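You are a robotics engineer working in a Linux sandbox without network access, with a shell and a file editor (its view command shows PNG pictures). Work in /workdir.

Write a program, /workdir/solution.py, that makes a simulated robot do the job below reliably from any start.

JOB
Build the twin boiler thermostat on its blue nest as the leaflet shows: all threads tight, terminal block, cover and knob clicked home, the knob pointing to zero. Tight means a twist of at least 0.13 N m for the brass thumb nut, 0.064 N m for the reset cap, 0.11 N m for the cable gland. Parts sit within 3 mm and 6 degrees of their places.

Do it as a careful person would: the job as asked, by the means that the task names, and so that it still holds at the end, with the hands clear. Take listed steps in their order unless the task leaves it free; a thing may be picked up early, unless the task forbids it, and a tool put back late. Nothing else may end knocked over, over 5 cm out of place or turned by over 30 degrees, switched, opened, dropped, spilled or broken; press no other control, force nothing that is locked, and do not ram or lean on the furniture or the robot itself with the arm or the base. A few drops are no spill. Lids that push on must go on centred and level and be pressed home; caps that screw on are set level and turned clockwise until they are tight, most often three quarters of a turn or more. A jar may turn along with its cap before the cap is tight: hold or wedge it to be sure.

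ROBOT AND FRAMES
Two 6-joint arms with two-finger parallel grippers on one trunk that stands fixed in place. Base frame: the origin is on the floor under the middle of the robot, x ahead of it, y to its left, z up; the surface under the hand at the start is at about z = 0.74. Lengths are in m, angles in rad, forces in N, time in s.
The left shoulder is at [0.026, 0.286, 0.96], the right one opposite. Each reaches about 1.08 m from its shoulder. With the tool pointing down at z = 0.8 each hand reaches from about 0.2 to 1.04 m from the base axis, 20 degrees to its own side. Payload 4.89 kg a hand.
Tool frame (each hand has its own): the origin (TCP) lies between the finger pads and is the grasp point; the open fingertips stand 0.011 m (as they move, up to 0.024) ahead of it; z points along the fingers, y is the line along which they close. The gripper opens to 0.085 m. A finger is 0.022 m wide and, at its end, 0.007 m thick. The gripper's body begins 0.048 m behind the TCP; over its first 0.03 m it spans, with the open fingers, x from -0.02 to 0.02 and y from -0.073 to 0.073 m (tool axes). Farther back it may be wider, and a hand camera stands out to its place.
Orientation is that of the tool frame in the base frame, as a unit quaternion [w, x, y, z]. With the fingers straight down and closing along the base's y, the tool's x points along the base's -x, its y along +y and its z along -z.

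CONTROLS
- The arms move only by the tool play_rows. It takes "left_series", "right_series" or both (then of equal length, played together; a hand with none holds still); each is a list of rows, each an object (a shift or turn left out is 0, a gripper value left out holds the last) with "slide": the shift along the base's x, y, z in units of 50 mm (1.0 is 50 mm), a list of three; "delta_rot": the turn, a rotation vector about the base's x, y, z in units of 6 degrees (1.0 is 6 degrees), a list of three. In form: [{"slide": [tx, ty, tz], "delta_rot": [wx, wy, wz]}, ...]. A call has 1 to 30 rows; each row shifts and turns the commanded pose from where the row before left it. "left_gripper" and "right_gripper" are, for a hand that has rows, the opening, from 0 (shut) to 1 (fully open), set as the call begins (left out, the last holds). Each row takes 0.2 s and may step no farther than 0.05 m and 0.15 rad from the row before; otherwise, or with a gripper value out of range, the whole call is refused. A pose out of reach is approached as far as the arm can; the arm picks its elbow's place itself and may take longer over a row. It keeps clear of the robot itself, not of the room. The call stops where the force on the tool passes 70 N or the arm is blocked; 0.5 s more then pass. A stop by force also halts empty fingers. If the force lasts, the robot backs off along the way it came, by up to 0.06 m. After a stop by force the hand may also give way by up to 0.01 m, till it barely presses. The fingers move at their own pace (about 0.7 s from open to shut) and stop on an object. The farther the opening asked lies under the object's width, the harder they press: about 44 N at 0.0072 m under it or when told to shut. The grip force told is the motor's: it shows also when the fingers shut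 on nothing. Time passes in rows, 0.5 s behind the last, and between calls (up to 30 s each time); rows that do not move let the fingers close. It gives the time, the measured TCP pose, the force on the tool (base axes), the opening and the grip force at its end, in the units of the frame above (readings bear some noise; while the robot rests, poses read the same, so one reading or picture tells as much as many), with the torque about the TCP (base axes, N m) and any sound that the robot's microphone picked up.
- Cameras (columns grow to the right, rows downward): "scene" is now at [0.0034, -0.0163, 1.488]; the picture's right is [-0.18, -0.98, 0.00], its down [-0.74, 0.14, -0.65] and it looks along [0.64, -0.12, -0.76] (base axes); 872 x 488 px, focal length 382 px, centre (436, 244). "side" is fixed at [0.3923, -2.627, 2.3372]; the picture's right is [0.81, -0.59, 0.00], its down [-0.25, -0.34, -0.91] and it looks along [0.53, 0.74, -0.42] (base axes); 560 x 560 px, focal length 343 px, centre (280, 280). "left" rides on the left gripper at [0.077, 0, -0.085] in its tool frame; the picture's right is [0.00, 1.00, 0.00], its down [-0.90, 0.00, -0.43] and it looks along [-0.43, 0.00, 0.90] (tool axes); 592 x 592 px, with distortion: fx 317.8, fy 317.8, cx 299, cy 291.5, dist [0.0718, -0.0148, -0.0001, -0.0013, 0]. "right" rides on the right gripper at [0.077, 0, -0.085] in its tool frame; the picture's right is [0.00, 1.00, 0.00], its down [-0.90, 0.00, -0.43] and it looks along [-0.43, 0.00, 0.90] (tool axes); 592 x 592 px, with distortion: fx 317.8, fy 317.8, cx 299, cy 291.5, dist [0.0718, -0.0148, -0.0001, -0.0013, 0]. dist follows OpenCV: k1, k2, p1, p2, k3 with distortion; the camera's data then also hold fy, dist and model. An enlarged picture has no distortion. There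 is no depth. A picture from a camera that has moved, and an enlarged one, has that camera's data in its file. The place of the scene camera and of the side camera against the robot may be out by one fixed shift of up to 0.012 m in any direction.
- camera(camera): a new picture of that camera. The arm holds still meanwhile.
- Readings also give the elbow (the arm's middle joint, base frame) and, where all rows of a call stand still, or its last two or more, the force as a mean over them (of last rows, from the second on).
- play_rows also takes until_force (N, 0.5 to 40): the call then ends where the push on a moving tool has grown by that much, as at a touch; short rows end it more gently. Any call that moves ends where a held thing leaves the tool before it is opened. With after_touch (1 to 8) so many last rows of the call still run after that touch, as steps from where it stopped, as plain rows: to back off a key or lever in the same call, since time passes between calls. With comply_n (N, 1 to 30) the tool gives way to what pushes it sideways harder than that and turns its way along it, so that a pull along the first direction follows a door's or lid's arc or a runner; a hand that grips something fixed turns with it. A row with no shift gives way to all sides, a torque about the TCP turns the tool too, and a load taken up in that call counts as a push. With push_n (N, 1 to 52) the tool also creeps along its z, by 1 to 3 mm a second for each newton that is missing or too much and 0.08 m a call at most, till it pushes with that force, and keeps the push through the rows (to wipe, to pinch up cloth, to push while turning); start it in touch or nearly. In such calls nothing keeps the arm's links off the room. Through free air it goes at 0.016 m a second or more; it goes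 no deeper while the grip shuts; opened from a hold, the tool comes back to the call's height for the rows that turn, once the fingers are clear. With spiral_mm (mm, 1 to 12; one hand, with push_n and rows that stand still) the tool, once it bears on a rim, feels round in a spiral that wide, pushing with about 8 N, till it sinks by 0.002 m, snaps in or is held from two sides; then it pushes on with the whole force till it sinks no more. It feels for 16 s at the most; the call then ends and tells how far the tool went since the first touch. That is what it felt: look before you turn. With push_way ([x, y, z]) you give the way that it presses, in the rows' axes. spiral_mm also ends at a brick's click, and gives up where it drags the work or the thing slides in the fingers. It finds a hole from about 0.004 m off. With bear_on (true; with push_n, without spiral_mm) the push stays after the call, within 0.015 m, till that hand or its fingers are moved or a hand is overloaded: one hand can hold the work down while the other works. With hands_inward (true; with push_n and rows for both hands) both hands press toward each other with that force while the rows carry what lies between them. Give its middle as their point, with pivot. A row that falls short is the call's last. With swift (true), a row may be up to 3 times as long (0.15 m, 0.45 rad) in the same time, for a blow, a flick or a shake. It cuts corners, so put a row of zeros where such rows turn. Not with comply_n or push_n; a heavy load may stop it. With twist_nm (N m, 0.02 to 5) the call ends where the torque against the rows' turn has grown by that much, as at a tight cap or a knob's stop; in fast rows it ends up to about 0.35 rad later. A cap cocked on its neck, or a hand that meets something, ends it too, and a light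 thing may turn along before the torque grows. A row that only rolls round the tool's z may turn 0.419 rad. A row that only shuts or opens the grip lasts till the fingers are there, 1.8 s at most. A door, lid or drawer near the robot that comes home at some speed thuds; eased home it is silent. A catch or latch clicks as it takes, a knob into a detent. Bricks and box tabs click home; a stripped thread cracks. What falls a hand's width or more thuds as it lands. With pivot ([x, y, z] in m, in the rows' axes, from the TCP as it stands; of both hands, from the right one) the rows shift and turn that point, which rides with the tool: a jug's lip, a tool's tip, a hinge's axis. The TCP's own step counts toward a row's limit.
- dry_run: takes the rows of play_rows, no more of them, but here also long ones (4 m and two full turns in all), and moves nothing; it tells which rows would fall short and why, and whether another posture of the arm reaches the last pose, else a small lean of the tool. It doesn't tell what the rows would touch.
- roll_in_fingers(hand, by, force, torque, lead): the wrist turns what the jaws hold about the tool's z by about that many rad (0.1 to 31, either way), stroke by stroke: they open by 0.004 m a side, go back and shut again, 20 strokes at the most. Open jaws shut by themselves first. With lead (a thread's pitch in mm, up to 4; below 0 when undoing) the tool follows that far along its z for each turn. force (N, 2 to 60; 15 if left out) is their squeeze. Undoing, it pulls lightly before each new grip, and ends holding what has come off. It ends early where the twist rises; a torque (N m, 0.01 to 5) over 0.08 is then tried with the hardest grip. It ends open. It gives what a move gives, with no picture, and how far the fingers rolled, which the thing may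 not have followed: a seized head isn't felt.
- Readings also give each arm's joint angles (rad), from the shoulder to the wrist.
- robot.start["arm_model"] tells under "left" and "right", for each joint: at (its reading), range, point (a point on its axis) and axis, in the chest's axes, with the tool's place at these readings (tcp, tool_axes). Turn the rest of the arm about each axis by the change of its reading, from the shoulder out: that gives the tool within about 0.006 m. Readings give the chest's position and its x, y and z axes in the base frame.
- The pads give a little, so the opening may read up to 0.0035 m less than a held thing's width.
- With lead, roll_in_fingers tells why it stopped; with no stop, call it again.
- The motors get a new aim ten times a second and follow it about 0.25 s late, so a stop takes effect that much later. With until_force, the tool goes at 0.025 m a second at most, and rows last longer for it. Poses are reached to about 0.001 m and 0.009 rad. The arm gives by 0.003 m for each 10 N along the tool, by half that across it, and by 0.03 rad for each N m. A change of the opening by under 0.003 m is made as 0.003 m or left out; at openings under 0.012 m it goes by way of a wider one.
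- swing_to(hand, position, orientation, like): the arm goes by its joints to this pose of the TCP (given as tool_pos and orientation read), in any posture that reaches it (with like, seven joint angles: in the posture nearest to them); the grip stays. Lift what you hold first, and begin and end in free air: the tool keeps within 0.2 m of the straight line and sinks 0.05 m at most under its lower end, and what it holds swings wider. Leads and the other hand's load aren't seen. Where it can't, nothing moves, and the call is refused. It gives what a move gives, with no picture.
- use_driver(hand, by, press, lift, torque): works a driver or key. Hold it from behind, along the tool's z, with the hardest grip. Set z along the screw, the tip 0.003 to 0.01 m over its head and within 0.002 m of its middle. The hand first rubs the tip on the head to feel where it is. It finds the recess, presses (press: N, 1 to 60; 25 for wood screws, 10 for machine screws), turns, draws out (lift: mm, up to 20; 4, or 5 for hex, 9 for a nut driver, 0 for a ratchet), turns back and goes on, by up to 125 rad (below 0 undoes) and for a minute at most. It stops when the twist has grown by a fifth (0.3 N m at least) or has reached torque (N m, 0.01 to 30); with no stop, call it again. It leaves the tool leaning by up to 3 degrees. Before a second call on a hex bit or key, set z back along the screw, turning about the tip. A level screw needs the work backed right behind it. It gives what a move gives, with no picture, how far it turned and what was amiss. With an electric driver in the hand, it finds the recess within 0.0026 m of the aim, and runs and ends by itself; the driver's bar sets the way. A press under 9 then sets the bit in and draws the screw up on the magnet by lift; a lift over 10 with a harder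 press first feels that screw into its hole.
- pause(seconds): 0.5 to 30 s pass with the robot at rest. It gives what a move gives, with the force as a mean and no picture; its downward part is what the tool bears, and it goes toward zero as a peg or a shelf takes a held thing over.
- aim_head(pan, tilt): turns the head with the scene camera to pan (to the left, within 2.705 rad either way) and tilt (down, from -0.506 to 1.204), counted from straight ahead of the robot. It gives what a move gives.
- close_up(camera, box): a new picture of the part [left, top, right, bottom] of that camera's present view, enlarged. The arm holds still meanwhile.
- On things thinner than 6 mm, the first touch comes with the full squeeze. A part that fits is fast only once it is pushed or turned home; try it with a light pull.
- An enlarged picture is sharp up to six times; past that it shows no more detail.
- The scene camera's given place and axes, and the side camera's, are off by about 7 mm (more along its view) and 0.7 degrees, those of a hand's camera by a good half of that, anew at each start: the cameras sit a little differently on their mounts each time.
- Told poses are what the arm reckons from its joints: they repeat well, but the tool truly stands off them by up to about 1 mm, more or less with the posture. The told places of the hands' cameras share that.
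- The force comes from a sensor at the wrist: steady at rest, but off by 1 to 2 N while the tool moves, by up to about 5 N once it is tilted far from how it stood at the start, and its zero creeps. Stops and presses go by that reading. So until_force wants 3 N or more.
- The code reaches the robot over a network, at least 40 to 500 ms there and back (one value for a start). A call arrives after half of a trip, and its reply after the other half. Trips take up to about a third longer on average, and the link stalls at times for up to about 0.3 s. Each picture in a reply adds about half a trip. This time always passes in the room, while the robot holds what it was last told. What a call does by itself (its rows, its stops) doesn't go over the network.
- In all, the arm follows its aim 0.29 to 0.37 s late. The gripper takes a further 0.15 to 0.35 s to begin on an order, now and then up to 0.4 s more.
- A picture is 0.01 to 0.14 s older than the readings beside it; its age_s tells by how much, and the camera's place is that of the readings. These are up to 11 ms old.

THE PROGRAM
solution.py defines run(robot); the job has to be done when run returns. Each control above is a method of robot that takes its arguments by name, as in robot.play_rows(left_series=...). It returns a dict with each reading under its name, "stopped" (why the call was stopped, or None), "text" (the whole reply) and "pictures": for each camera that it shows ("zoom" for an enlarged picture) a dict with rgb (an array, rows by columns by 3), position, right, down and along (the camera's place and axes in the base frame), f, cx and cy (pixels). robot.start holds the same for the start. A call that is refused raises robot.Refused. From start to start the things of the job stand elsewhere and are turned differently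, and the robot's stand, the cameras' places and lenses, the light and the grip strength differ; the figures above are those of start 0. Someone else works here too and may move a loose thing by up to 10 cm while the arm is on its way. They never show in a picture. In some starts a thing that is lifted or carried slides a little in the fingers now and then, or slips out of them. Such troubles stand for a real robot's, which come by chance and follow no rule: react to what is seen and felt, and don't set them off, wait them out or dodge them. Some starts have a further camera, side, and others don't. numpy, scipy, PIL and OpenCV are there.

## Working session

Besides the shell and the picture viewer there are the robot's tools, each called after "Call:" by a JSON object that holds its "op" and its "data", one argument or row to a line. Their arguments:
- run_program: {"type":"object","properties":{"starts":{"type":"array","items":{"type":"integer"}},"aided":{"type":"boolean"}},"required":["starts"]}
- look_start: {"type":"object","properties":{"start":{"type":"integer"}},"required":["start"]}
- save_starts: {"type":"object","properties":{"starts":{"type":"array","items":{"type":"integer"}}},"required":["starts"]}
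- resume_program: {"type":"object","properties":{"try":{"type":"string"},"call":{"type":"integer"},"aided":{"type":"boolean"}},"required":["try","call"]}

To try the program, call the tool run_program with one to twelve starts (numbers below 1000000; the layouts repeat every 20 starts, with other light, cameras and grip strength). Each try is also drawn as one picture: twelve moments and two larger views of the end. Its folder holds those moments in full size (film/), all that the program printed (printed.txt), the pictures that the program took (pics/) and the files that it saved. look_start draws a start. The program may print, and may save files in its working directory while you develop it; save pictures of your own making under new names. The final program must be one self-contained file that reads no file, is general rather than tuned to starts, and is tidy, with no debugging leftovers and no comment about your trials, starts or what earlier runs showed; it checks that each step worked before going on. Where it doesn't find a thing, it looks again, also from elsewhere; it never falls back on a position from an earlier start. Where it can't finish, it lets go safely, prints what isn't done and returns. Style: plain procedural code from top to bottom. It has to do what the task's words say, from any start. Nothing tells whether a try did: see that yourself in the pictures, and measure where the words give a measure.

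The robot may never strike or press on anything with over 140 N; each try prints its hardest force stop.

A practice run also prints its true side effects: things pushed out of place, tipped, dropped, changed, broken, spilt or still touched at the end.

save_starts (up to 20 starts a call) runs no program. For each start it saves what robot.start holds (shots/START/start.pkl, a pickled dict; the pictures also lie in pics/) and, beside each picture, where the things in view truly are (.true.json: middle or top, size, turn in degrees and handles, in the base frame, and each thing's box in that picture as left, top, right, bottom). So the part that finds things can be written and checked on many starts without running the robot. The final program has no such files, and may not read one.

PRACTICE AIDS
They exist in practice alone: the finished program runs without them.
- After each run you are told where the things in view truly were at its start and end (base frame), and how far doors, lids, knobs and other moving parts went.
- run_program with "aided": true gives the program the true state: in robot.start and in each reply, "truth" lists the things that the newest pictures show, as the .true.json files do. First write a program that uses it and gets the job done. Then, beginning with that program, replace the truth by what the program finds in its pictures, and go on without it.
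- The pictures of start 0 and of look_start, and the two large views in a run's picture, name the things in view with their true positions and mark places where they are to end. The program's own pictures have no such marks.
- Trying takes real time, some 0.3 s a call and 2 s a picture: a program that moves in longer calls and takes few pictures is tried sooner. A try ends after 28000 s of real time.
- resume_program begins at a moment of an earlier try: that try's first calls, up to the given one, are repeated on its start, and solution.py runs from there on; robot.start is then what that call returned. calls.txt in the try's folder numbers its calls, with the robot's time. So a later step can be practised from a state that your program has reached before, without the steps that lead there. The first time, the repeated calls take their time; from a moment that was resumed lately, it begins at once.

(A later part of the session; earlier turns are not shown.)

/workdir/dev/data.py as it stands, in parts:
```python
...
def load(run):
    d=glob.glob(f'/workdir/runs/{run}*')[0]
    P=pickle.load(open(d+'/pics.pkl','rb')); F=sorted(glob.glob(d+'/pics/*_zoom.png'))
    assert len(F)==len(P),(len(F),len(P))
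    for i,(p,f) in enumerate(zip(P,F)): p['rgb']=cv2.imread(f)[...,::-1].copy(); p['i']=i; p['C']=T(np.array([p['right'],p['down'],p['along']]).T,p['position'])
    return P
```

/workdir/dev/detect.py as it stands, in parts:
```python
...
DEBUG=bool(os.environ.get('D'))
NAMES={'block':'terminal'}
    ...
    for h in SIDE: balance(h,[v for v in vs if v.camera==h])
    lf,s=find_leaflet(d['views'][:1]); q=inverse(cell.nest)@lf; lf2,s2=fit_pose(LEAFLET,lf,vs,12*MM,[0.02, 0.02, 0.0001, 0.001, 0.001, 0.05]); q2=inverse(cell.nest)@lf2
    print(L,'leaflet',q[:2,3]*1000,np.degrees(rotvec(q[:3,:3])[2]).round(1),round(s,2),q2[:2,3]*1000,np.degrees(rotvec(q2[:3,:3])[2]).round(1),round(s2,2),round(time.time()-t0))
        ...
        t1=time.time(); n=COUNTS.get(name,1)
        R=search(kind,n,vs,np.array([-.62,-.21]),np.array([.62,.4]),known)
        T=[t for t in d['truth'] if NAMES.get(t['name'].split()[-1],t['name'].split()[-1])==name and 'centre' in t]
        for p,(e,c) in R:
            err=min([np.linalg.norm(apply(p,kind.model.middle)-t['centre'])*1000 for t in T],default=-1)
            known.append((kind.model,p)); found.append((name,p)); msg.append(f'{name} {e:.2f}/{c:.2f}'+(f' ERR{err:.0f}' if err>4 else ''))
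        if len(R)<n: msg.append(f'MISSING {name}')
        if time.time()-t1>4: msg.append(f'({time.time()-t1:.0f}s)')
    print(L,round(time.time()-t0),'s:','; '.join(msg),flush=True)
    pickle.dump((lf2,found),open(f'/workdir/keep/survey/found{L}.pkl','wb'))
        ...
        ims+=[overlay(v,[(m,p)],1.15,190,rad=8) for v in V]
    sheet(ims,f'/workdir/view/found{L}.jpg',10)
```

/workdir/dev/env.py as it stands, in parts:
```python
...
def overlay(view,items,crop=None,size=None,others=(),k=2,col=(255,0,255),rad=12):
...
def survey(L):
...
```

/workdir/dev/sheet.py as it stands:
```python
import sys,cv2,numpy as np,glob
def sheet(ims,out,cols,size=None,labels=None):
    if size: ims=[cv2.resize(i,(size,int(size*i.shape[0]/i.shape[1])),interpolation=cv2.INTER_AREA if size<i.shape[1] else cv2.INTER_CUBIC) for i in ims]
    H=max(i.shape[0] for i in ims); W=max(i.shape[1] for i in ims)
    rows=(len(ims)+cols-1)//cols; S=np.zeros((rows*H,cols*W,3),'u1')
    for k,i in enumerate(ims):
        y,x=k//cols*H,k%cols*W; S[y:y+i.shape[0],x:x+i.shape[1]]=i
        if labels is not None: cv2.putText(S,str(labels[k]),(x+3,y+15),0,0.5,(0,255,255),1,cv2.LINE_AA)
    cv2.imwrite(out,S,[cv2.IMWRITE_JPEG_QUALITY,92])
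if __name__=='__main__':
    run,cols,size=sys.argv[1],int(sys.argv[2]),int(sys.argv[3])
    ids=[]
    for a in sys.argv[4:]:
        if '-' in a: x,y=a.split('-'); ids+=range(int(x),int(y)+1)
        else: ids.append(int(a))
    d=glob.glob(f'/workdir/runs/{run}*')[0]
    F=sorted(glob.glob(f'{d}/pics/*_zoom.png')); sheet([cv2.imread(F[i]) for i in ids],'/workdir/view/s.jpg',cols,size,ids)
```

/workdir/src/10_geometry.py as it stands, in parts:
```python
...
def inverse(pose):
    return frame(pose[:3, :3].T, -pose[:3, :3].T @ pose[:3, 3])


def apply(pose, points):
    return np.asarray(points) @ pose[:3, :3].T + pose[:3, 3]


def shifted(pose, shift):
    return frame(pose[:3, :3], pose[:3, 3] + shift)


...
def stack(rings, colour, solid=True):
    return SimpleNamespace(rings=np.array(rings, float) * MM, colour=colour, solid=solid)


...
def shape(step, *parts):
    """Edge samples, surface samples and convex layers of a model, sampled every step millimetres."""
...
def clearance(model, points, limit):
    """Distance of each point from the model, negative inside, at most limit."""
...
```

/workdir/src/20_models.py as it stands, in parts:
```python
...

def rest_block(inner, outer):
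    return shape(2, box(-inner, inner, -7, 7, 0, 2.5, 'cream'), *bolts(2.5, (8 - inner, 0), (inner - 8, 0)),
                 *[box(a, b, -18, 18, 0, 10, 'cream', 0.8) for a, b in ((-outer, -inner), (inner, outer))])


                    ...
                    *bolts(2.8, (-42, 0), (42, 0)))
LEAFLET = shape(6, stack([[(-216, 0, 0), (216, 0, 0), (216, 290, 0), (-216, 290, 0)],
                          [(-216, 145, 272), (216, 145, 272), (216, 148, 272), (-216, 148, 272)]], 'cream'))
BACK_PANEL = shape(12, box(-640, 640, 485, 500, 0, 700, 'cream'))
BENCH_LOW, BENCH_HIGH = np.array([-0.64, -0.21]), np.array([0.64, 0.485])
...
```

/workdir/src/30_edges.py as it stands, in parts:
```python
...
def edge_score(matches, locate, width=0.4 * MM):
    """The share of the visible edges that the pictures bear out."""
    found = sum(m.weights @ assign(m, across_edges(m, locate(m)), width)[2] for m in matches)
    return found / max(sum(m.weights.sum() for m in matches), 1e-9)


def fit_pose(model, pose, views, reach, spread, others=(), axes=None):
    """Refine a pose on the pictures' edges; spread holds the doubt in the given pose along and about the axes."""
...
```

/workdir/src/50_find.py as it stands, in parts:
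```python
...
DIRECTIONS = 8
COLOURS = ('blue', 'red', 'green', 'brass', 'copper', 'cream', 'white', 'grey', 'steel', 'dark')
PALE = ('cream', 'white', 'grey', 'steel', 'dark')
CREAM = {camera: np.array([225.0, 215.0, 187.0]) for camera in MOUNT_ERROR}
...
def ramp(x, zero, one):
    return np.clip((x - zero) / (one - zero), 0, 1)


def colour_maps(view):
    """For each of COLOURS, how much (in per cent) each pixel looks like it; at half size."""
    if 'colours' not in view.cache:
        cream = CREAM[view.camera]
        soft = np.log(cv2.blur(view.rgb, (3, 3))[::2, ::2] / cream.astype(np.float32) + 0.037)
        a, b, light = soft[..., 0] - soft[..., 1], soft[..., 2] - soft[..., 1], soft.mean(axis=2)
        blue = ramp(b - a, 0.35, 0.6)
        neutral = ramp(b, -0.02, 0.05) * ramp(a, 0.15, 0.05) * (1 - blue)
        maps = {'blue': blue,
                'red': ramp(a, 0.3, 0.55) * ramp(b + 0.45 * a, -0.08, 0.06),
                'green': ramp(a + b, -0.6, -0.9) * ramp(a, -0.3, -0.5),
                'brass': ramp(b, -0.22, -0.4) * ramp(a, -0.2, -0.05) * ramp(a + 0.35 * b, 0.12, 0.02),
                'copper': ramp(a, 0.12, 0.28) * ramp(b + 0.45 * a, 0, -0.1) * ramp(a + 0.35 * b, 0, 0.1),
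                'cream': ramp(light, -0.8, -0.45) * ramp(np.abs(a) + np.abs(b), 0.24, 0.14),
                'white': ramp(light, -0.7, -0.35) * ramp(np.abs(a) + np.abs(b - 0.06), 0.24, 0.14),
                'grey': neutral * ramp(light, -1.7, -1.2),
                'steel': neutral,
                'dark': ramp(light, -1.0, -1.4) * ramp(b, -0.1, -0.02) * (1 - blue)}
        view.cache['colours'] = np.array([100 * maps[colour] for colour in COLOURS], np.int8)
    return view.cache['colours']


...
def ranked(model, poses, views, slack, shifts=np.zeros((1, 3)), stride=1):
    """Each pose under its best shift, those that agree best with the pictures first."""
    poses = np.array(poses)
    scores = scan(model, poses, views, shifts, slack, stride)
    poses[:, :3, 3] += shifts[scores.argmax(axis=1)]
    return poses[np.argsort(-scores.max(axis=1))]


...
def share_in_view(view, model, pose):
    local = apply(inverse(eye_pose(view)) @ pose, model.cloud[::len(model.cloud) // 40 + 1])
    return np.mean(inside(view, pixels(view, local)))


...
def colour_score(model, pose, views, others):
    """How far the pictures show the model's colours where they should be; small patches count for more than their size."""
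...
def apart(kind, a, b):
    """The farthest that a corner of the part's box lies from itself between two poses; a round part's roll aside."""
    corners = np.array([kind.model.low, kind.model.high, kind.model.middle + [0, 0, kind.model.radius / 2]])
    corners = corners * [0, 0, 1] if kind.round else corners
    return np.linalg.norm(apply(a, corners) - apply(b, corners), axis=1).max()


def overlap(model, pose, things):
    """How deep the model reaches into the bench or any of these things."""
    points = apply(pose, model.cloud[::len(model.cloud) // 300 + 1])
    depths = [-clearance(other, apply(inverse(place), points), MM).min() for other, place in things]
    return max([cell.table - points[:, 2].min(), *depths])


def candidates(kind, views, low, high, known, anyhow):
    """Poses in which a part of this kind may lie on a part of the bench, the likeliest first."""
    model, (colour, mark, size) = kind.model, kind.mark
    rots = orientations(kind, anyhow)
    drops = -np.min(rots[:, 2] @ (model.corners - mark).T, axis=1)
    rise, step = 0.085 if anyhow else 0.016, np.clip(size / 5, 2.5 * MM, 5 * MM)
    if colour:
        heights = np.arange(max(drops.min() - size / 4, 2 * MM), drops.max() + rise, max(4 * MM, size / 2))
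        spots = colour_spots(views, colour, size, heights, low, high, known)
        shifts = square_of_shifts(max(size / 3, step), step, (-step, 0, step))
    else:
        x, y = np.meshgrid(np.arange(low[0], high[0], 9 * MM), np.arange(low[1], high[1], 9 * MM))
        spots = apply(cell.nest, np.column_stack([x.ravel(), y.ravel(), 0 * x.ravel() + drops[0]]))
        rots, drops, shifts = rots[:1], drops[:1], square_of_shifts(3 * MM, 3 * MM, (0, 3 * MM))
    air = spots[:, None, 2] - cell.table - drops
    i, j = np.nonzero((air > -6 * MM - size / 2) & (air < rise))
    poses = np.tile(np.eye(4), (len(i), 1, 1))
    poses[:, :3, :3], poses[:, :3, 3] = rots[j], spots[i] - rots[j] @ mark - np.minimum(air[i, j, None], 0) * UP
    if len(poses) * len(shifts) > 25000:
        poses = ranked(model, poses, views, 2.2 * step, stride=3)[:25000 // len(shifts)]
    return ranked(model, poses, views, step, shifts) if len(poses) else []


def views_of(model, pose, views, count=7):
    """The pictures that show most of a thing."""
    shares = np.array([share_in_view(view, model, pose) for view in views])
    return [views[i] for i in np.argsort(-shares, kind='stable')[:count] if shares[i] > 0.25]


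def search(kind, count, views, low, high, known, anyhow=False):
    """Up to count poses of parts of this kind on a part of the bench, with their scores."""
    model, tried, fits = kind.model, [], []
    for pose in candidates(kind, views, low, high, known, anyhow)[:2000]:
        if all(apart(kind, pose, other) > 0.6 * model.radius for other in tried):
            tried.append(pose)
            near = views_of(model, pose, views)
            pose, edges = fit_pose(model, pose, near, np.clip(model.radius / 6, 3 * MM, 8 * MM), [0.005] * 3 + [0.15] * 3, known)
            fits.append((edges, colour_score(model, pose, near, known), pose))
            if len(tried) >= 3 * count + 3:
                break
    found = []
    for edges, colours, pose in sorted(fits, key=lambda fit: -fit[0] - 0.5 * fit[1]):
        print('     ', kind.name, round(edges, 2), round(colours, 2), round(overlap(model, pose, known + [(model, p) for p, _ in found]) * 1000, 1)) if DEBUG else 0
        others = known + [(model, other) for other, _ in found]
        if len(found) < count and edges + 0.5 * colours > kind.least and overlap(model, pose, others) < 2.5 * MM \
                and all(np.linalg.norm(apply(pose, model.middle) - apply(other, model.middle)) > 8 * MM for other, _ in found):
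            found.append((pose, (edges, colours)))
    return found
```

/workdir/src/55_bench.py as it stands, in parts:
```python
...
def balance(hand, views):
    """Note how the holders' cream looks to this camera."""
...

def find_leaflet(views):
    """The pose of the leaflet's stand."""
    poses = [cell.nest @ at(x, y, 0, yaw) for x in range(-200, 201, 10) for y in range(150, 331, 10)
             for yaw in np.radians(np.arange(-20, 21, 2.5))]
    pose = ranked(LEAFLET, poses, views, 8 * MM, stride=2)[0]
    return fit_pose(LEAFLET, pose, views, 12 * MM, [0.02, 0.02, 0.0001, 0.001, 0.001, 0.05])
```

```bash
cd /workdir; export OMP_NUM_THREADS=1 OPENBLAS_NUM_THREADS=1
cat > /tmp/a.py <<'E'
exec(open('/workdir/dev/env.py').read())
ims=[]
for L in (1,4,5,8,3,7):
    d=survey(L); lf,_=pickle.load(open(f'/workdir/keep/survey/found{L}.pkl','rb'))
    ims.append(overlay(d['views'][0],[(LEAFLET,lf)],1.5,330))
    ims+=[overlay(v,[(LEAFLET,lf)],None,330,rad=20) for v in sorted(d['vs'],key=lambda v:-share_in_view(v,LEAFLET,lf))[:2]]
sheet(ims,'/workdir/view/s.jpg',6)
E
python3 /tmp/a.py
```

```text
(no output)
```

View /workdir/view/s.jpg

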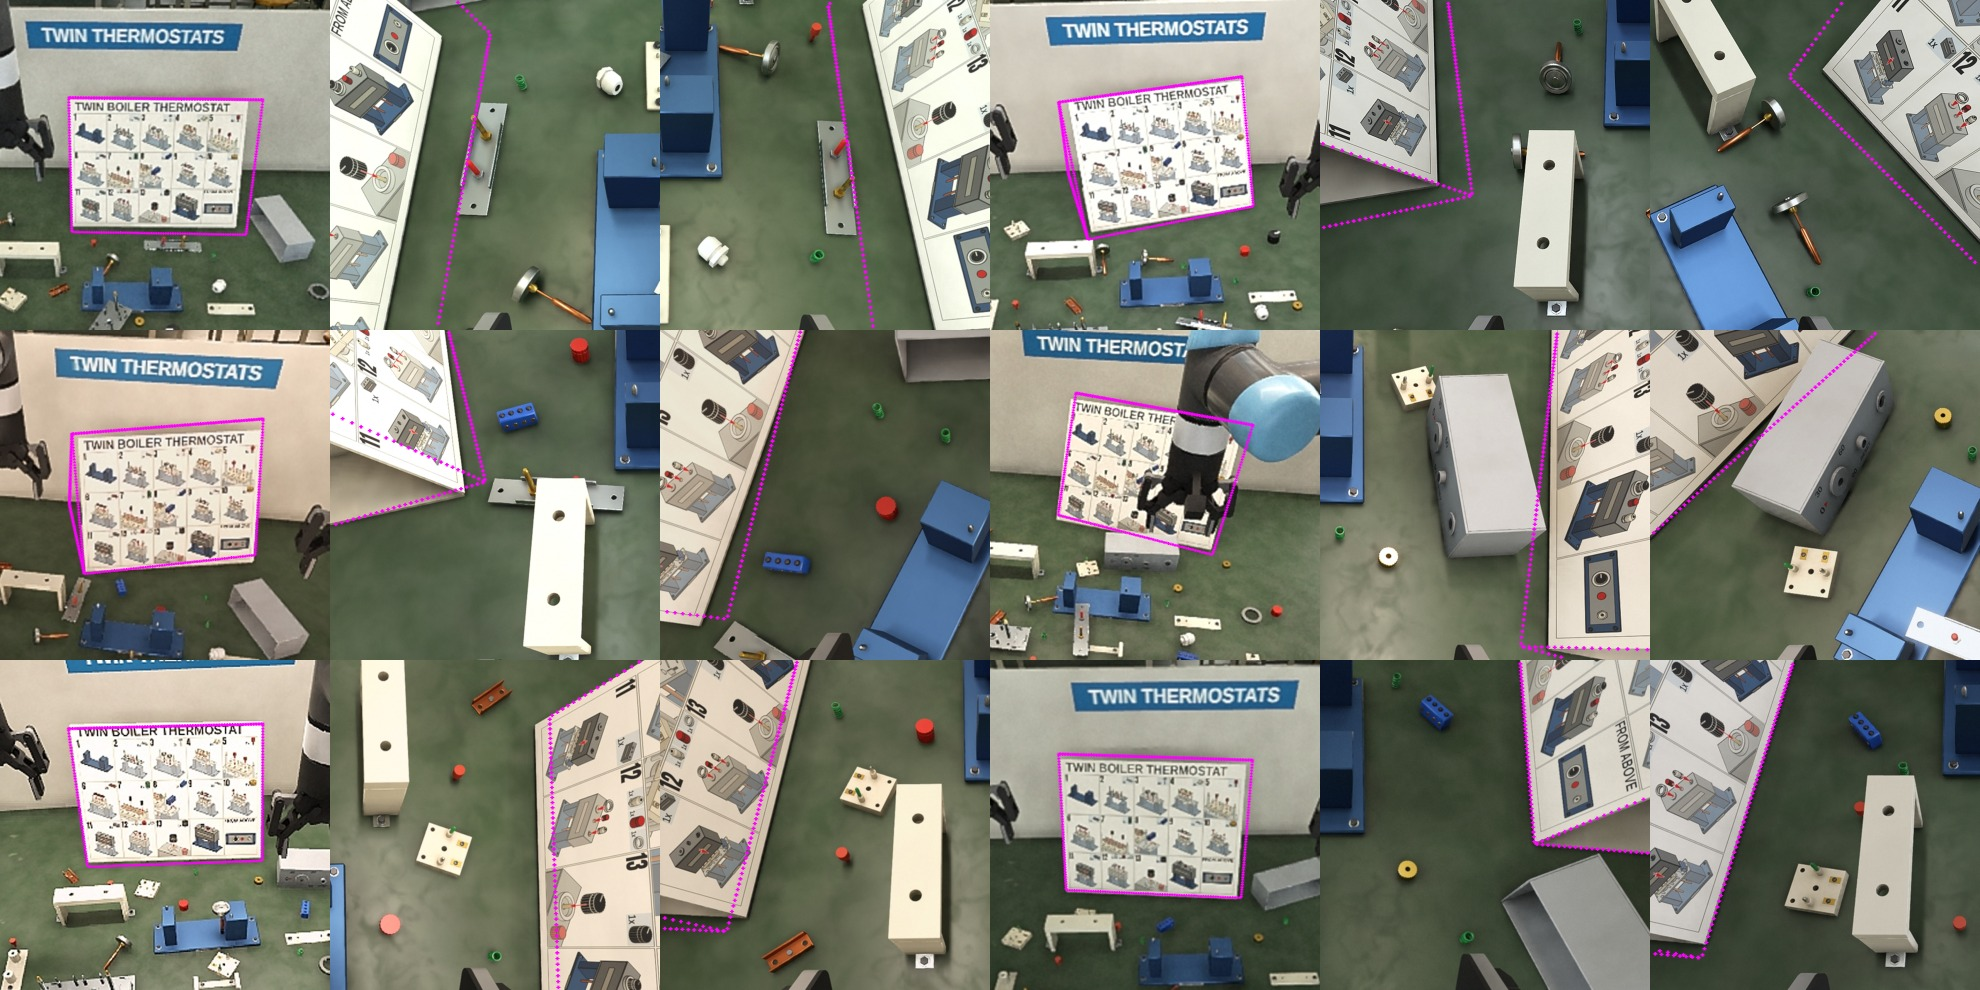

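```bash
cd /workdir; export OMP_NUM_THREADS=1 OPENBLAS_NUM_THREADS=1
python3 - <<'E'
s=open('/workdir/src/50_find.py').read()
s=s.replace("'steel', 'dark')\nPALE","'steel', 'dark', 'bench')\nPALE")
s=s.replace("""* (1 - blue)}""","""* (1 - blue),
                'bench': ramp(a + b, -0.04, -0.14) * ramp(light, -0.3, -0.6)}""")
a=s.index('def search')
s=s[:a]+'''def search(kind, views, low, high, known, anyhow=False):
    """The pose of a part of this kind that lies on a part of the bench and isn't among the known things, or None."""
    model, tried, best, most = kind.model, [], None, kind.least
    for pose in candidates(kind, views, low, high, known, anyhow)[:1000]:
        if all(apart(kind, pose, other) > 0.6 * model.radius for other in tried):
            tried.append(pose)
            near = views_of(model, pose, views)
            pose, edges = fit_pose(model, pose, near, np.clip(model.radius / 6, 3 * MM, 8 * MM), [0.005] * 3 + [0.15] * 3, known)
            score = edges + 0.5 * colour_score(model, pose, near, known)
            print('     ', kind.name, round(edges, 2), round(2 * (score - edges), 2), round(overlap(model, pose, known) * 1000, 1)) if DEBUG else 0
            if score > most and overlap(model, pose, known) < 2.5 * MM:
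                best, most, kind.scores = pose, score, (edges, 2 * (score - edges))
            if len(tried) >= (5 if best is not None else 10):
                break
    return best
'''
s=s.replace("""    air = spots[:, None, 2]""","""    for other, place in known:
        spots = spots[clearance(other, apply(inverse(place), spots), MM) > -MM]
    air = spots[:, None, 2]""")
open('/workdir/src/50_find.py','w').write(s)
s=open('/workdir/src/30_edges.py').read()
s=s.replace("return found / max(sum(m.weights.sum() for m in matches), 1e-9)","return found / (sum(m.weights.sum() for m in matches) + 15)")
open('/workdir/src/30_edges.py','w').write(s)
s=open('/workdir/src/55_bench.py').read()
a=s.index('def find_leaflet')
s=s[:a]+'''def find_leaflet(views):
    """The pose of the leaflet's stand."""
    poses = [cell.nest @ at(x, y, 0, yaw) for x in range(-200, 201, 10) for y in range(150, 331, 8)
             for yaw in np.radians(np.arange(-24, 25, 2))]
    pose = ranked(LEAFLET_FOOT, poses, views, 6 * MM, stride=2)[0]
    return fit_pose(LEAFLET, pose, views, 8 * MM, [0.02, 0.02, 0.0001, 0.001, 0.001, 0.05])
'''
open('/workdir/src/55_bench.py','w').write(s)
s=open('/workdir/src/20_models.py').read()
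a=s.index('LEAFLET ='); b=s.index('BACK_PANEL')
s=s[:a]+'''LEAFLET, LEAFLET_FOOT = (shape(6, stack([[(-212, y, z), (212, y, z), (212, 280 - y, z), (-212, 280 - y, z)]
                                         for y, z in ((0, 0), (0.53 * height, height))], 'cream'), *apron)
                         for height, apron in ((262, []), (40, [box(-240, 240, -30, 60, -1, 0, 'bench')])))
'''+s[b:]
s=s.replace("""LEAFLET, LEAFLET_FOOT = (shape(6, stack([[(-212, y, z), (212, y, z), (212, 280 - y, z), (-212, 280 - y, z)]
                                         for y, z in ((0, 0), (0.53 * height, height))], 'cream'), *apron)
                         for height, apron in ((262, []), (40, [box(-240, 240, -30, 60, -1, 0, 'bench')])))
""","""LEAFLET = shape(6, wedge(280, 262))
LEAFLET_FOOT = shape(4, wedge(60, 40), box(-240, 240, -35, 60, -1, 0, 'bench'))
""").replace("def rest_block","""def wedge(depth, height):
    return stack([[(-212, y, z), (212, y, z), (212, depth - y, z), (-212, depth - y, z)]
                  for y, z in ((0, 0), (0.53 * height, height))], 'cream')


def rest_block""")
open('/workdir/src/20_models.py','w').write(s)
s=open('/workdir/dev/detect.py').read()
s=s.replace("lf,s=find_leaflet(d['views'][:1])","lf,s=find_leaflet(vs)").replace("lf2,s2=fit_pose(LEAFLET,lf,vs,12*MM,[0.02, 0.02, 0.0001, 0.001, 0.001, 0.05])","lf2,s2=lf,s")
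a=s.index("        R=search"); b=s.index("        if time.time()-t1")
s=s[:a]+'''        T=[t for t in d['truth'] if NAMES.get(t['name'].split()[-1],t['name'].split()[-1])==name and 'centre' in t]
        for _ in range(n):
            p=search(kind,vs,np.array([-.62,-.21]),np.array([.62,.4]),known)
            if p is None: msg.append(f'MISSING {name}'); break
            e,c=kind.scores; err=min([np.linalg.norm(apply(p,kind.model.middle)-t['centre'])*1000 for t in T],default=-1) if len(T)==n else 0
            known.append((kind.model,p)); found.append((name,p)); msg.append(f'{name} {e:.2f}/{c:.2f}'+(f' ERR{err:.0f}' if err>4 else ''))
'''+s[b:]
s=s.replace("    ims=[]","    ims=[overlay(v,[(LEAFLET,lf)],None,190,rad=12) for v in sorted(vs,key=lambda v:-share_in_view(v,LEAFLET,lf))[:2]]").replace("jpg',10)","jpg',11)")
open('/workdir/dev/detect.py','w').write(s)
E
(python3 dev/detect.py 0 1 2 3 4 5 > /tmp/o1 2>&1 &  python3 dev/detect.py 6 7 8 9 12 16 > /tmp/o2 2>&1; wait); cat /tmp/o1 /tmp/o2
```

```text
0 leaflet [ 31.137 243.46 ] 9.5 0.48 [ 31.137 243.46 ] 9.5 0.48 15
0 70 s: cover 0.51/0.90; (6s); chassis 0.49/0.90; (8s); bridge 0.49/0.78; (6s); deck 0.71/0.63; deck 0.65/0.64; (6s); sensor 0.44/0.51; MISSING sensor; (10s); blade 0.54/0.82; blade 0.49/0.77; (5s); terminal 0.65/0.68; cap 0.80/0.96; pin 0.68/0.91; pin 0.67/0.90; spring 0.41/0.89; spring 0.42/0.87; nut 0.55/0.82; MISSING nut; knob 0.51/0.38; gland 0.51/0.97; bezel 0.63/0.63
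1 leaflet [ 73.474 235.867] 0.4 0.47 [ 73.474 235.867] 0.4 0.47 10
1 59 s: MISSING cover; (7s); chassis 0.47/0.90; (6s); bridge 0.52/0.80; deck 0.63/0.67; MISSING deck; (5s); sensor 0.44/0.59; MISSING sensor; (9s); blade 0.57/0.72; blade 0.51/0.80; terminal 0.66/0.68; cap 0.60/0.95; pin 0.67/0.89; pin 0.63/0.87; spring 0.58/0.93; spring 0.52/0.84; nut 0.59/0.82; nut 0.49/0.78; knob 0.54/0.48; gland 0.56/0.94; bezel 0.67/0.73
2 leaflet [  1.062 232.286] 5.4 0.43 [  1.062 232.286] 5.4 0.43 9
2 59 s: cover 0.60/0.88; chassis 0.47/0.90; (7s); bridge 0.53/0.87; (7s); deck 0.62/0.64; deck 0.63/0.62; (6s); sensor 0.42/0.55; sensor 0.43/0.49; (8s); blade 0.50/0.83; blade 0.55/0.68; (5s); terminal 0.73/0.71; cap 0.78/0.96; pin 0.74/0.89; pin 0.73/0.87; spring 0.56/0.90; spring 0.50/0.90; nut 0.61/0.96; nut 0.65/0.69; knob 0.63/0.37; gland 0.70/0.88; bezel 0.73/0.59
3 leaflet [-54.872 245.274] -3.4 0.45 [-54.872 245.274] -3.4 0.45 11
3 60 s: cover 0.52/0.91; chassis 0.49/0.85; (7s); MISSING bridge; (6s); deck 0.64/0.61; deck 0.63/0.58; (6s); sensor 0.45/0.47; MISSING sensor; (8s); blade 0.58/0.83; blade 0.54/0.82; terminal 0.74/0.65; cap 0.73/0.72; pin 0.70/0.90; pin 0.72/0.81; spring 0.52/0.87; spring 0.51/0.86; nut 0.65/0.95; nut 0.63/0.96; knob 0.64/0.35; gland 0.65/0.92; bezel 0.40/0.93 ERR464
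4 leaflet [ 25.252 253.321] 10.5 0.55 [ 25.252 253.321] 10.5 0.55 11
4 53 s: cover 0.54/0.95; chassis 0.53/0.91; (7s); bridge 0.54/0.89; (7s); deck 0.77/0.70; deck 0.74/0.66; sensor 0.49/0.57; sensor 0.45/0.52; (8s); blade 0.59/0.83; blade 0.58/0.77; terminal 0.75/0.68; cap 0.81/0.96; pin 0.77/0.92; pin 0.77/0.92; spring 0.59/0.84; spring 0.55/0.84; nut 0.64/0.83; nut 0.60/0.77; knob 0.66/0.45; gland 0.65/0.91; bezel 0.14/0.95 ERR637
5 leaflet [ 94.489 255.322] 13.7 0.56 [ 94.489 255.322] 13.7 0.56 11
5 57 s: cover 0.54/0.86; (4s); chassis 0.52/0.89; (9s); bridge 0.54/0.77; (5s); deck 0.71/0.61; deck 0.68/0.63; sensor 0.49/0.50; MISSING sensor; (8s); blade 0.50/0.82; blade 0.47/0.82; terminal 0.76/0.67; cap 0.79/0.96; pin 0.77/0.94; pin 0.67/0.93; spring 0.59/0.90; spring 0.53/0.89; nut 0.65/0.93; nut 0.61/0.88; knob 0.58/0.50; gland 0.12/0.94; bezel 0.64/0.52
6 leaflet [-26.006 238.881] -7.9 0.39 [-26.006 238.881] -7.9 0.39 14
6 68 s: cover 0.48/0.91; (7s); chassis 0.46/0.90; (7s); bridge 0.51/0.85; (7s); deck 0.61/0.63; deck 0.59/0.62; (4s); sensor 0.43/0.56; sensor 0.45/0.53; (9s); blade 0.48/0.82; blade 0.48/0.77; (6s); terminal 0.63/0.67; cap 0.81/0.96; pin 0.68/0.88; pin 0.65/0.86; spring 0.48/0.90; spring 0.46/0.83; nut 0.61/0.94; nut 0.60/0.64; knob 0.60/0.47; gland 0.62/0.94; bezel 0.56/0.51
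7 leaflet [-140.749  246.896] -4.8 0.51 [-140.749  246.896] -4.8 0.51 11
7 53 s: cover 0.47/0.95; chassis 0.49/0.88; (7s); bridge 0.49/0.81; (6s); deck 0.67/0.72; deck 0.65/0.69; sensor 0.45/0.75; sensor 0.54/0.55; (7s); blade 0.55/0.86; blade 0.50/0.84; terminal 0.73/0.68; cap 0.81/0.95; pin 0.72/0.94; pin 0.68/0.91; spring 0.54/0.86; spring 0.48/0.94; nut 0.61/0.95; nut 0.58/0.89; knob 0.53/0.47; gland 0.63/0.92; bezel 0.62/0.54
8 leaflet [-188.839  329.351] -13.7 0.15 [-188.839  329.351] -13.7 0.15 8
8 61 s: cover 0.51/0.93; chassis 0.53/0.89; (8s); bridge 0.58/0.87; (7s); deck 0.68/0.63; deck 0.73/0.69; (4s); sensor 0.47/0.57; sensor 0.20/0.69 ERR134; (10s); blade 0.57/0.76; blade 0.60/0.57; (5s); terminal 0.75/0.70; cap 0.81/0.95; pin 0.77/0.89; pin 0.75/0.90; spring 0.58/0.89; spring 0.54/0.85; nut 0.65/0.94; nut 0.66/0.69; knob 0.67/0.58; gland 0.69/0.91; bezel 0.73/0.60
9 leaflet [ 11.273 246.983] 0.7 0.51 [ 11.273 246.983] 0.7 0.51 10
9 60 s: cover 0.48/0.92; (5s); chassis 0.52/0.88; (7s); bridge 0.54/0.82; (5s); deck 0.64/0.66; deck 0.63/0.68; (6s); sensor 0.50/0.77; sensor 0.43/0.56; (8s); blade 0.58/0.84; blade 0.56/0.73; (5s); terminal 0.66/0.69; cap 0.72/0.96; pin 0.69/0.90; pin 0.62/0.78; spring 0.49/0.85; spring 0.47/0.88; nut 0.61/0.95; nut 0.58/0.75; knob 0.56/0.50; gland 0.66/0.90; bezel 0.12/0.90 ERR532
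12 leaflet [ 21.438 253.77 ] 5.5 0.41 [ 21.438 253.77 ] 5.5 0.41 9
12 46 s: cover 0.52/0.91; chassis 0.37/0.89; (6s); bridge 0.56/0.81; (5s); deck 0.64/0.62; deck 0.59/0.67; (6s); sensor 0.43/0.59; MISSING sensor; (6s); blade 0.52/0.79; blade 0.49/0.77; terminal 0.67/0.65; cap 0.77/0.96; pin 0.65/0.91; pin 0.61/0.89; spring 0.50/0.89; spring 0.44/0.83; nut 0.58/0.94; nut 0.51/0.93; knob 0.53/0.50; gland 0.58/0.94; bezel 0.62/0.71 ERR730
16 leaflet [ 36.45 246.23] 5.4 0.62 [ 36.45 246.23] 5.4 0.62 9
16 54 s: cover 0.51/0.91; chassis 0.50/0.88; (7s); bridge 0.58/0.88; (6s); deck 0.70/0.64; deck 0.70/0.62; (5s); sensor 0.53/0.55; sensor 0.51/0.56; (8s); blade 0.55/0.83; blade 0.49/0.80; terminal 0.63/0.68; cap 0.82/0.96; pin 0.75/0.91; pin 0.69/0.89; spring 0.56/0.93; spring 0.47/0.88; nut 0.63/0.95; nut 0.61/0.91; knob 0.59/0.56; gland 0.65/0.92; bezel 0.11/0.95 ERR758
```

```bash
cd /workdir; export OMP_NUM_THREADS=1 OPENBLAS_NUM_THREADS=1
mkdir -p keep/true; cp /tmp/col*.pkl keep/true/
cat > dev/why.py <<'E'
exec(open('/workdir/dev/env.py').read())
DEBUG=True
for arg in sys.argv[1:]:
    L,name=arg.split(':'); L=int(L); d=survey(L); vs=d['vs']; kind=KINDS[name]
    for h in SIDE: balance(h,[v for v in vs if v.camera==h])
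    lf,found=pickle.load(open(f'/workdir/keep/survey/found{L}.pkl','rb')); order_=list(KINDS)
    fs=[(n,p) for n,p in found if order_.index(n)<order_.index(name)]+[(n,p) for n,p in found if n==name][:COUNTS.get(name,1)-1]
    known=list(cell.fixtures.values())+[(LEAFLET,lf)]+[(KINDS[n].model,p) for n,p in fs]
    T=[shifted(p,1.3*MM*UP) for k,p in pickle.load(open(f'/workdir/keep/true/col{L}.pkl','rb'))[1] if k.replace('block','terminal')==name]
    T=[t for t in T if all(n!=name or apart(kind,t,p)>.01 for n,p in fs)]; t=T[0] if T else np.eye(4)
    print(arg,'true',apply(inverse(cell.nest)@t,kind.model.middle)*1000,'up',t[2,:3],'overlap',overlap(kind.model,t,known)*1000)
    _r,_c=ranked,colour_spots
    def ranked(m,poses,*a,**k):
        R=_r(m,poses,*a,**k); D=np.array([apart(kind,t,p) for p in R[:20000]])*1000; g=np.flatnonzero(D<max(10,kind.model.radius*200)); print('  ranked',len(poses),'nearest',D.min().round(1),'at',D.argmin(),'first good',g[:3],'top',apply(inverse(cell.nest)@R[0],kind.model.middle)*1000); return R
    def colour_spots(*a):
        S=_c(*a); D=np.linalg.norm(S-apply(t,kind.mark[1]),axis=1)*1000; print('  spots',len(S),D.round()); return S
    search(kind,vs,np.array([-.62,-.21]),np.array([.62,.4]),known); ranked,colour_spots=_r,_c
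E
(python3 dev/why.py 0:sensor 1:cover 1:deck 1:sensor 3:bridge > /tmp/o1 2>&1 &  python3 dev/why.py 3:sensor 5:sensor 8:sensor 4:bezel 12:bezel 12:chassis > /tmp/o2 2>&1; wait); cat /tmp/o1 /tmp/o2
```

```text
0:sensor true [-245.668  139.517    9.713] up [-0.975 -0.012  0.224] overlap 1.052495331700709
  spots 25 [101.  93. 103. 200. 196. 197. 204. 199.  72. 208. 111. 198. 192. 195. 201. 201. 208. 198. 203. 194.  11.  86.  96. 207. 203.]
  ranked 5940 nearest 10.8 at 79 first good [] top [-233.78    45.884   23.055]
  ranked 925 nearest 8.0 at 101 first good [ 56 101] top [-233.288   46.391   21.557]
      sensor 0.11 0.22 -1.0
      sensor 0.11 0.27 1.5
      sensor 0.12 0.26 4.7
      sensor 0.1 0.31 7.1
      sensor 0.24 0.29 -0.5
      sensor 0.08 0.17 1.8
      sensor 0.15 0.18 -1.0
      sensor 0.11 0.24 0.1
      sensor 0.11 0.22 3.8
      sensor 0.15 0.19 0.3
1:cover true [374.86  207.344  28.345] up [-0.003  1.     0.004] overlap 0.692435901741284
  spots 5 [505. 542. 572. 489. 474.]
  ranked 3286 nearest 473.7 at 1782 first good [] top [ -68.734 -108.749   38.557]
  ranked 170 nearest 555.2 at 129 first good [] top [ -79.989 -127.499   43.566]
      cover 0.1 0.53 6.3
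      cover 0.09 0.55 7.5
      cover 0.09 0.53 5.3
      cover 0.15 0.46 5.8
      cover 0.1 0.5 1.4
      cover 0.17 0.48 0.0
      cover 0.06 0.43 4.4
      cover 0.07 0.46 5.6
1:deck true [-503.882  172.023   14.953] up [-0.003  0.01   1.   ] overlap 1.1935707173954535
  spots 8 [717. 439. 891. 886. 897. 881. 877. 873.]
  ranked 3608 nearest 438.2 at 3428 first good [] top [197.341  30.018  23.54 ]
  ranked 333 nearest 711.9 at 158 first good [] top [398.438 162.225  40.39 ]
      deck 0.13 0.59 -1.0
      deck 0.07 0.23 4.8
      deck 0.07 0.25 3.6
      deck 0.06 0.28 3.5
      deck 0.07 0.3 -1.0
      deck 0.07 0.26 -0.2
      deck 0.05 0.32 7.2
      deck 0.06 0.26 5.4
      deck 0.07 0.24 -1.0
      deck 0.06 0.27 5.6
1:sensor true [-332.424  232.856   11.016] up [-0.979 -0.004  0.202] overlap 1.0346290058336205
  spots 25 [288. 285. 284. 289. 287. 280. 282. 291. 276. 284. 386. 392. 389. 404. 281. 292. 282. 293. 407. 404.  11. 407. 398. 398. 398.]
  ranked 6204 nearest 11.1 at 6 first good [] top [-164.787   36.433   11.327]
  ranked 925 nearest 8.3 at 1 first good [1 6] top [-325.876  231.507   14.405]
      sensor 0.25 0.44 1.7
      sensor 0.07 0.23 11.4
      sensor 0.11 0.33 -1.0
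      sensor 0.1 0.31 1.5
      sensor 0.09 0.39 2.3
      sensor 0.08 0.21 6.1
      sensor 0.07 0.38 1.9
      sensor 0.13 0.34 -0.5
      sensor 0.06 0.23 -1.0
      sensor 0.08 0.21 4.0
3:bridge true [ 260.146 -104.265   27.041] up [-0.003  0.003  1.   ] overlap -1.0
  spots 25 [533. 448. 665. 352. 443. 355. 349. 347. 526. 665. 443. 450. 344. 533. 671. 352. 539. 429. 372. 454. 672. 470. 346. 437. 530.]
  ranked 6248 nearest 344.7 at 4553 first good [] top [ 88.02  262.582  45.422]
  ranked 925 nearest 384.1 at 769 first good [] top [ 90.52  262.583  47.922]
      bridge 0.3 0.43 29.3
      bridge 0.2 0.5 20.2
      bridge 0.26 0.35 14.6
      bridge 0.11 0.46 19.4
      bridge 0.15 0.56 23.6
      bridge 0.29 0.29 6.7
      bridge 0.14 0.54 54.8
      bridge 0.09 0.43 11.6
      bridge 0.14 0.36 21.5
      bridge 0.17 0.55 35.8
3:sensor true [32.368 -1.238 45.654] up [-0.105  0.027  0.994] overlap 0.3940586575638255
  spots 25 [383. 393. 383. 378. 388. 407. 401. 398. 383. 402. 410. 410. 389. 404. 393. 416. 398. 380. 420. 451. 424. 442. 448. 433. 442.]
  ranked 6248 nearest 379.2 at 5299 first good [] top [-341.821 -155.52    11.194]
  ranked 925 nearest 378.4 at 770 first good [] top [-340.388 -151.067    8.694]
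      sensor 0.11 0.51 4.1
      sensor 0.13 0.29 8.6
      sensor 0.1 0.29 -1.0
      sensor 0.07 0.27 -1.0
      sensor 0.08 0.33 -1.0
      sensor 0.11 0.28 4.2
      sensor 0.08 0.31 1.9
      sensor 0.09 0.23 -1.0
      sensor 0.07 0.26 1.7
      sensor 0.1 0.27 -1.0
5:sensor true [-449.5    162.422   10.673] up [-0.978  0.023  0.208] overlap 0.972456914877351
  spots 25 [337. 325. 332. 339. 336. 331. 326. 340. 328. 344. 331. 329. 109. 105.  97. 349.  91. 100.  96.  85. 337.  90. 102.  87. 332.]
  ranked 6204 nearest 85.6 at 3308 first good [] top [-317.822 -137.514   11.264]
  ranked 925 nearest 87.1 at 175 first good [] top [-317.824 -135.014    8.764]
      sensor 0.12 0.27 5.0
      sensor 0.17 0.22 0.6
      sensor 0.17 0.27 0.1
      sensor 0.1 0.23 -1.0
      sensor 0.11 0.3 5.3
      sensor 0.09 0.27 2.0
      sensor 0.13 0.29 0.2
      sensor 0.11 0.21 0.3
      sensor 0.09 0.25 -1.0
      sensor 0.09 0.25 -1.0
8:sensor true [-137.21   -17.154   14.363] up [-0.993  0.071  0.093] overlap 0.8831814280508832
  spots 25 [116. 121. 111. 115. 105. 129.  10.  17. 137. 113. 124.   6. 122.   3.  15. 132. 331. 108. 136. 115. 334. 128. 339. 139. 340.]
  ranked 6512 nearest 4.0 at 463 first good [463 464 507] top [-244.431  -85.112   11.23 ]
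  ranked 925 nearest 4.1 at 379 first good [307 379 433] top [-230.478  -89.679    8.732]
      sensor 0.22 0.83 7.0
      sensor 0.13 0.66 4.2
      sensor 0.17 0.64 4.6
      sensor 0.11 0.67 0.7
      sensor 0.1 0.7 2.0
      sensor 0.12 0.69 3.5
      sensor 0.1 0.64 3.2
      sensor 0.2 0.69 2.3
4:bezel true [ 445.938 -165.55     3.181] up [-0.015 -0.006  1.   ] overlap 0.5933344605764113
  ranked 8352 nearest 4.0 at 55 first good [ 55  94 307] top [-197.    -129.       3.638]
  ranked 1388 nearest 1.2 at 65 first good [ 65 102 299] top [-190.999 -135.001    6.635]
      bezel 0.14 0.95 2.3
      bezel 0.0 0.0 0.4
      bezel 0.12 0.96 2.0
      bezel 0.13 0.95 2.0
      bezel 0.0 0.0 2.7
12:bezel true [390.592 -53.262   2.738] up [0.001 0.004 1.   ] overlap 0.8425453964863161
  ranked 8360 nearest 4.6 at 58 first good [ 58 198 243] top [-260.  -129.     3.6]
  ranked 1388 nearest 1.9 at 71 first good [ 71 162 215] top [-336.242 -128.998    6.603]
      bezel 0.62 0.71 -0.6
      bezel 0.0 0.0 1.2
      bezel 0.0 0.0 2.0
      bezel 0.12 0.95 2.0
      bezel 0.15 0.88 3.4
12:chassis true [-266.567 -128.081   41.539] up [ 0.064 -0.002  0.998] overlap 2.816979183688277
  spots 25 [119.   4.   5. 119. 239. 242. 170. 179. 165. 233. 155. 159. 174. 254. 229. 230. 161. 231. 242. 260. 221. 246. 164. 263. 201.]
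  ranked 3876 nearest 7.8 at 0 first good [0 1 2] top [-266.145 -128.327   39.742]
  ranked 925 nearest 7.3 at 2 first good [0 1 2] top [-267.914 -130.094   39.742]
      chassis 0.37 0.89 2.5
      chassis 0.24 0.75 0.4
      chassis 0.11 0.51 -1.0
      chassis 0.09 0.5 0.6
      chassis 0.09 0.58 -1.0
```

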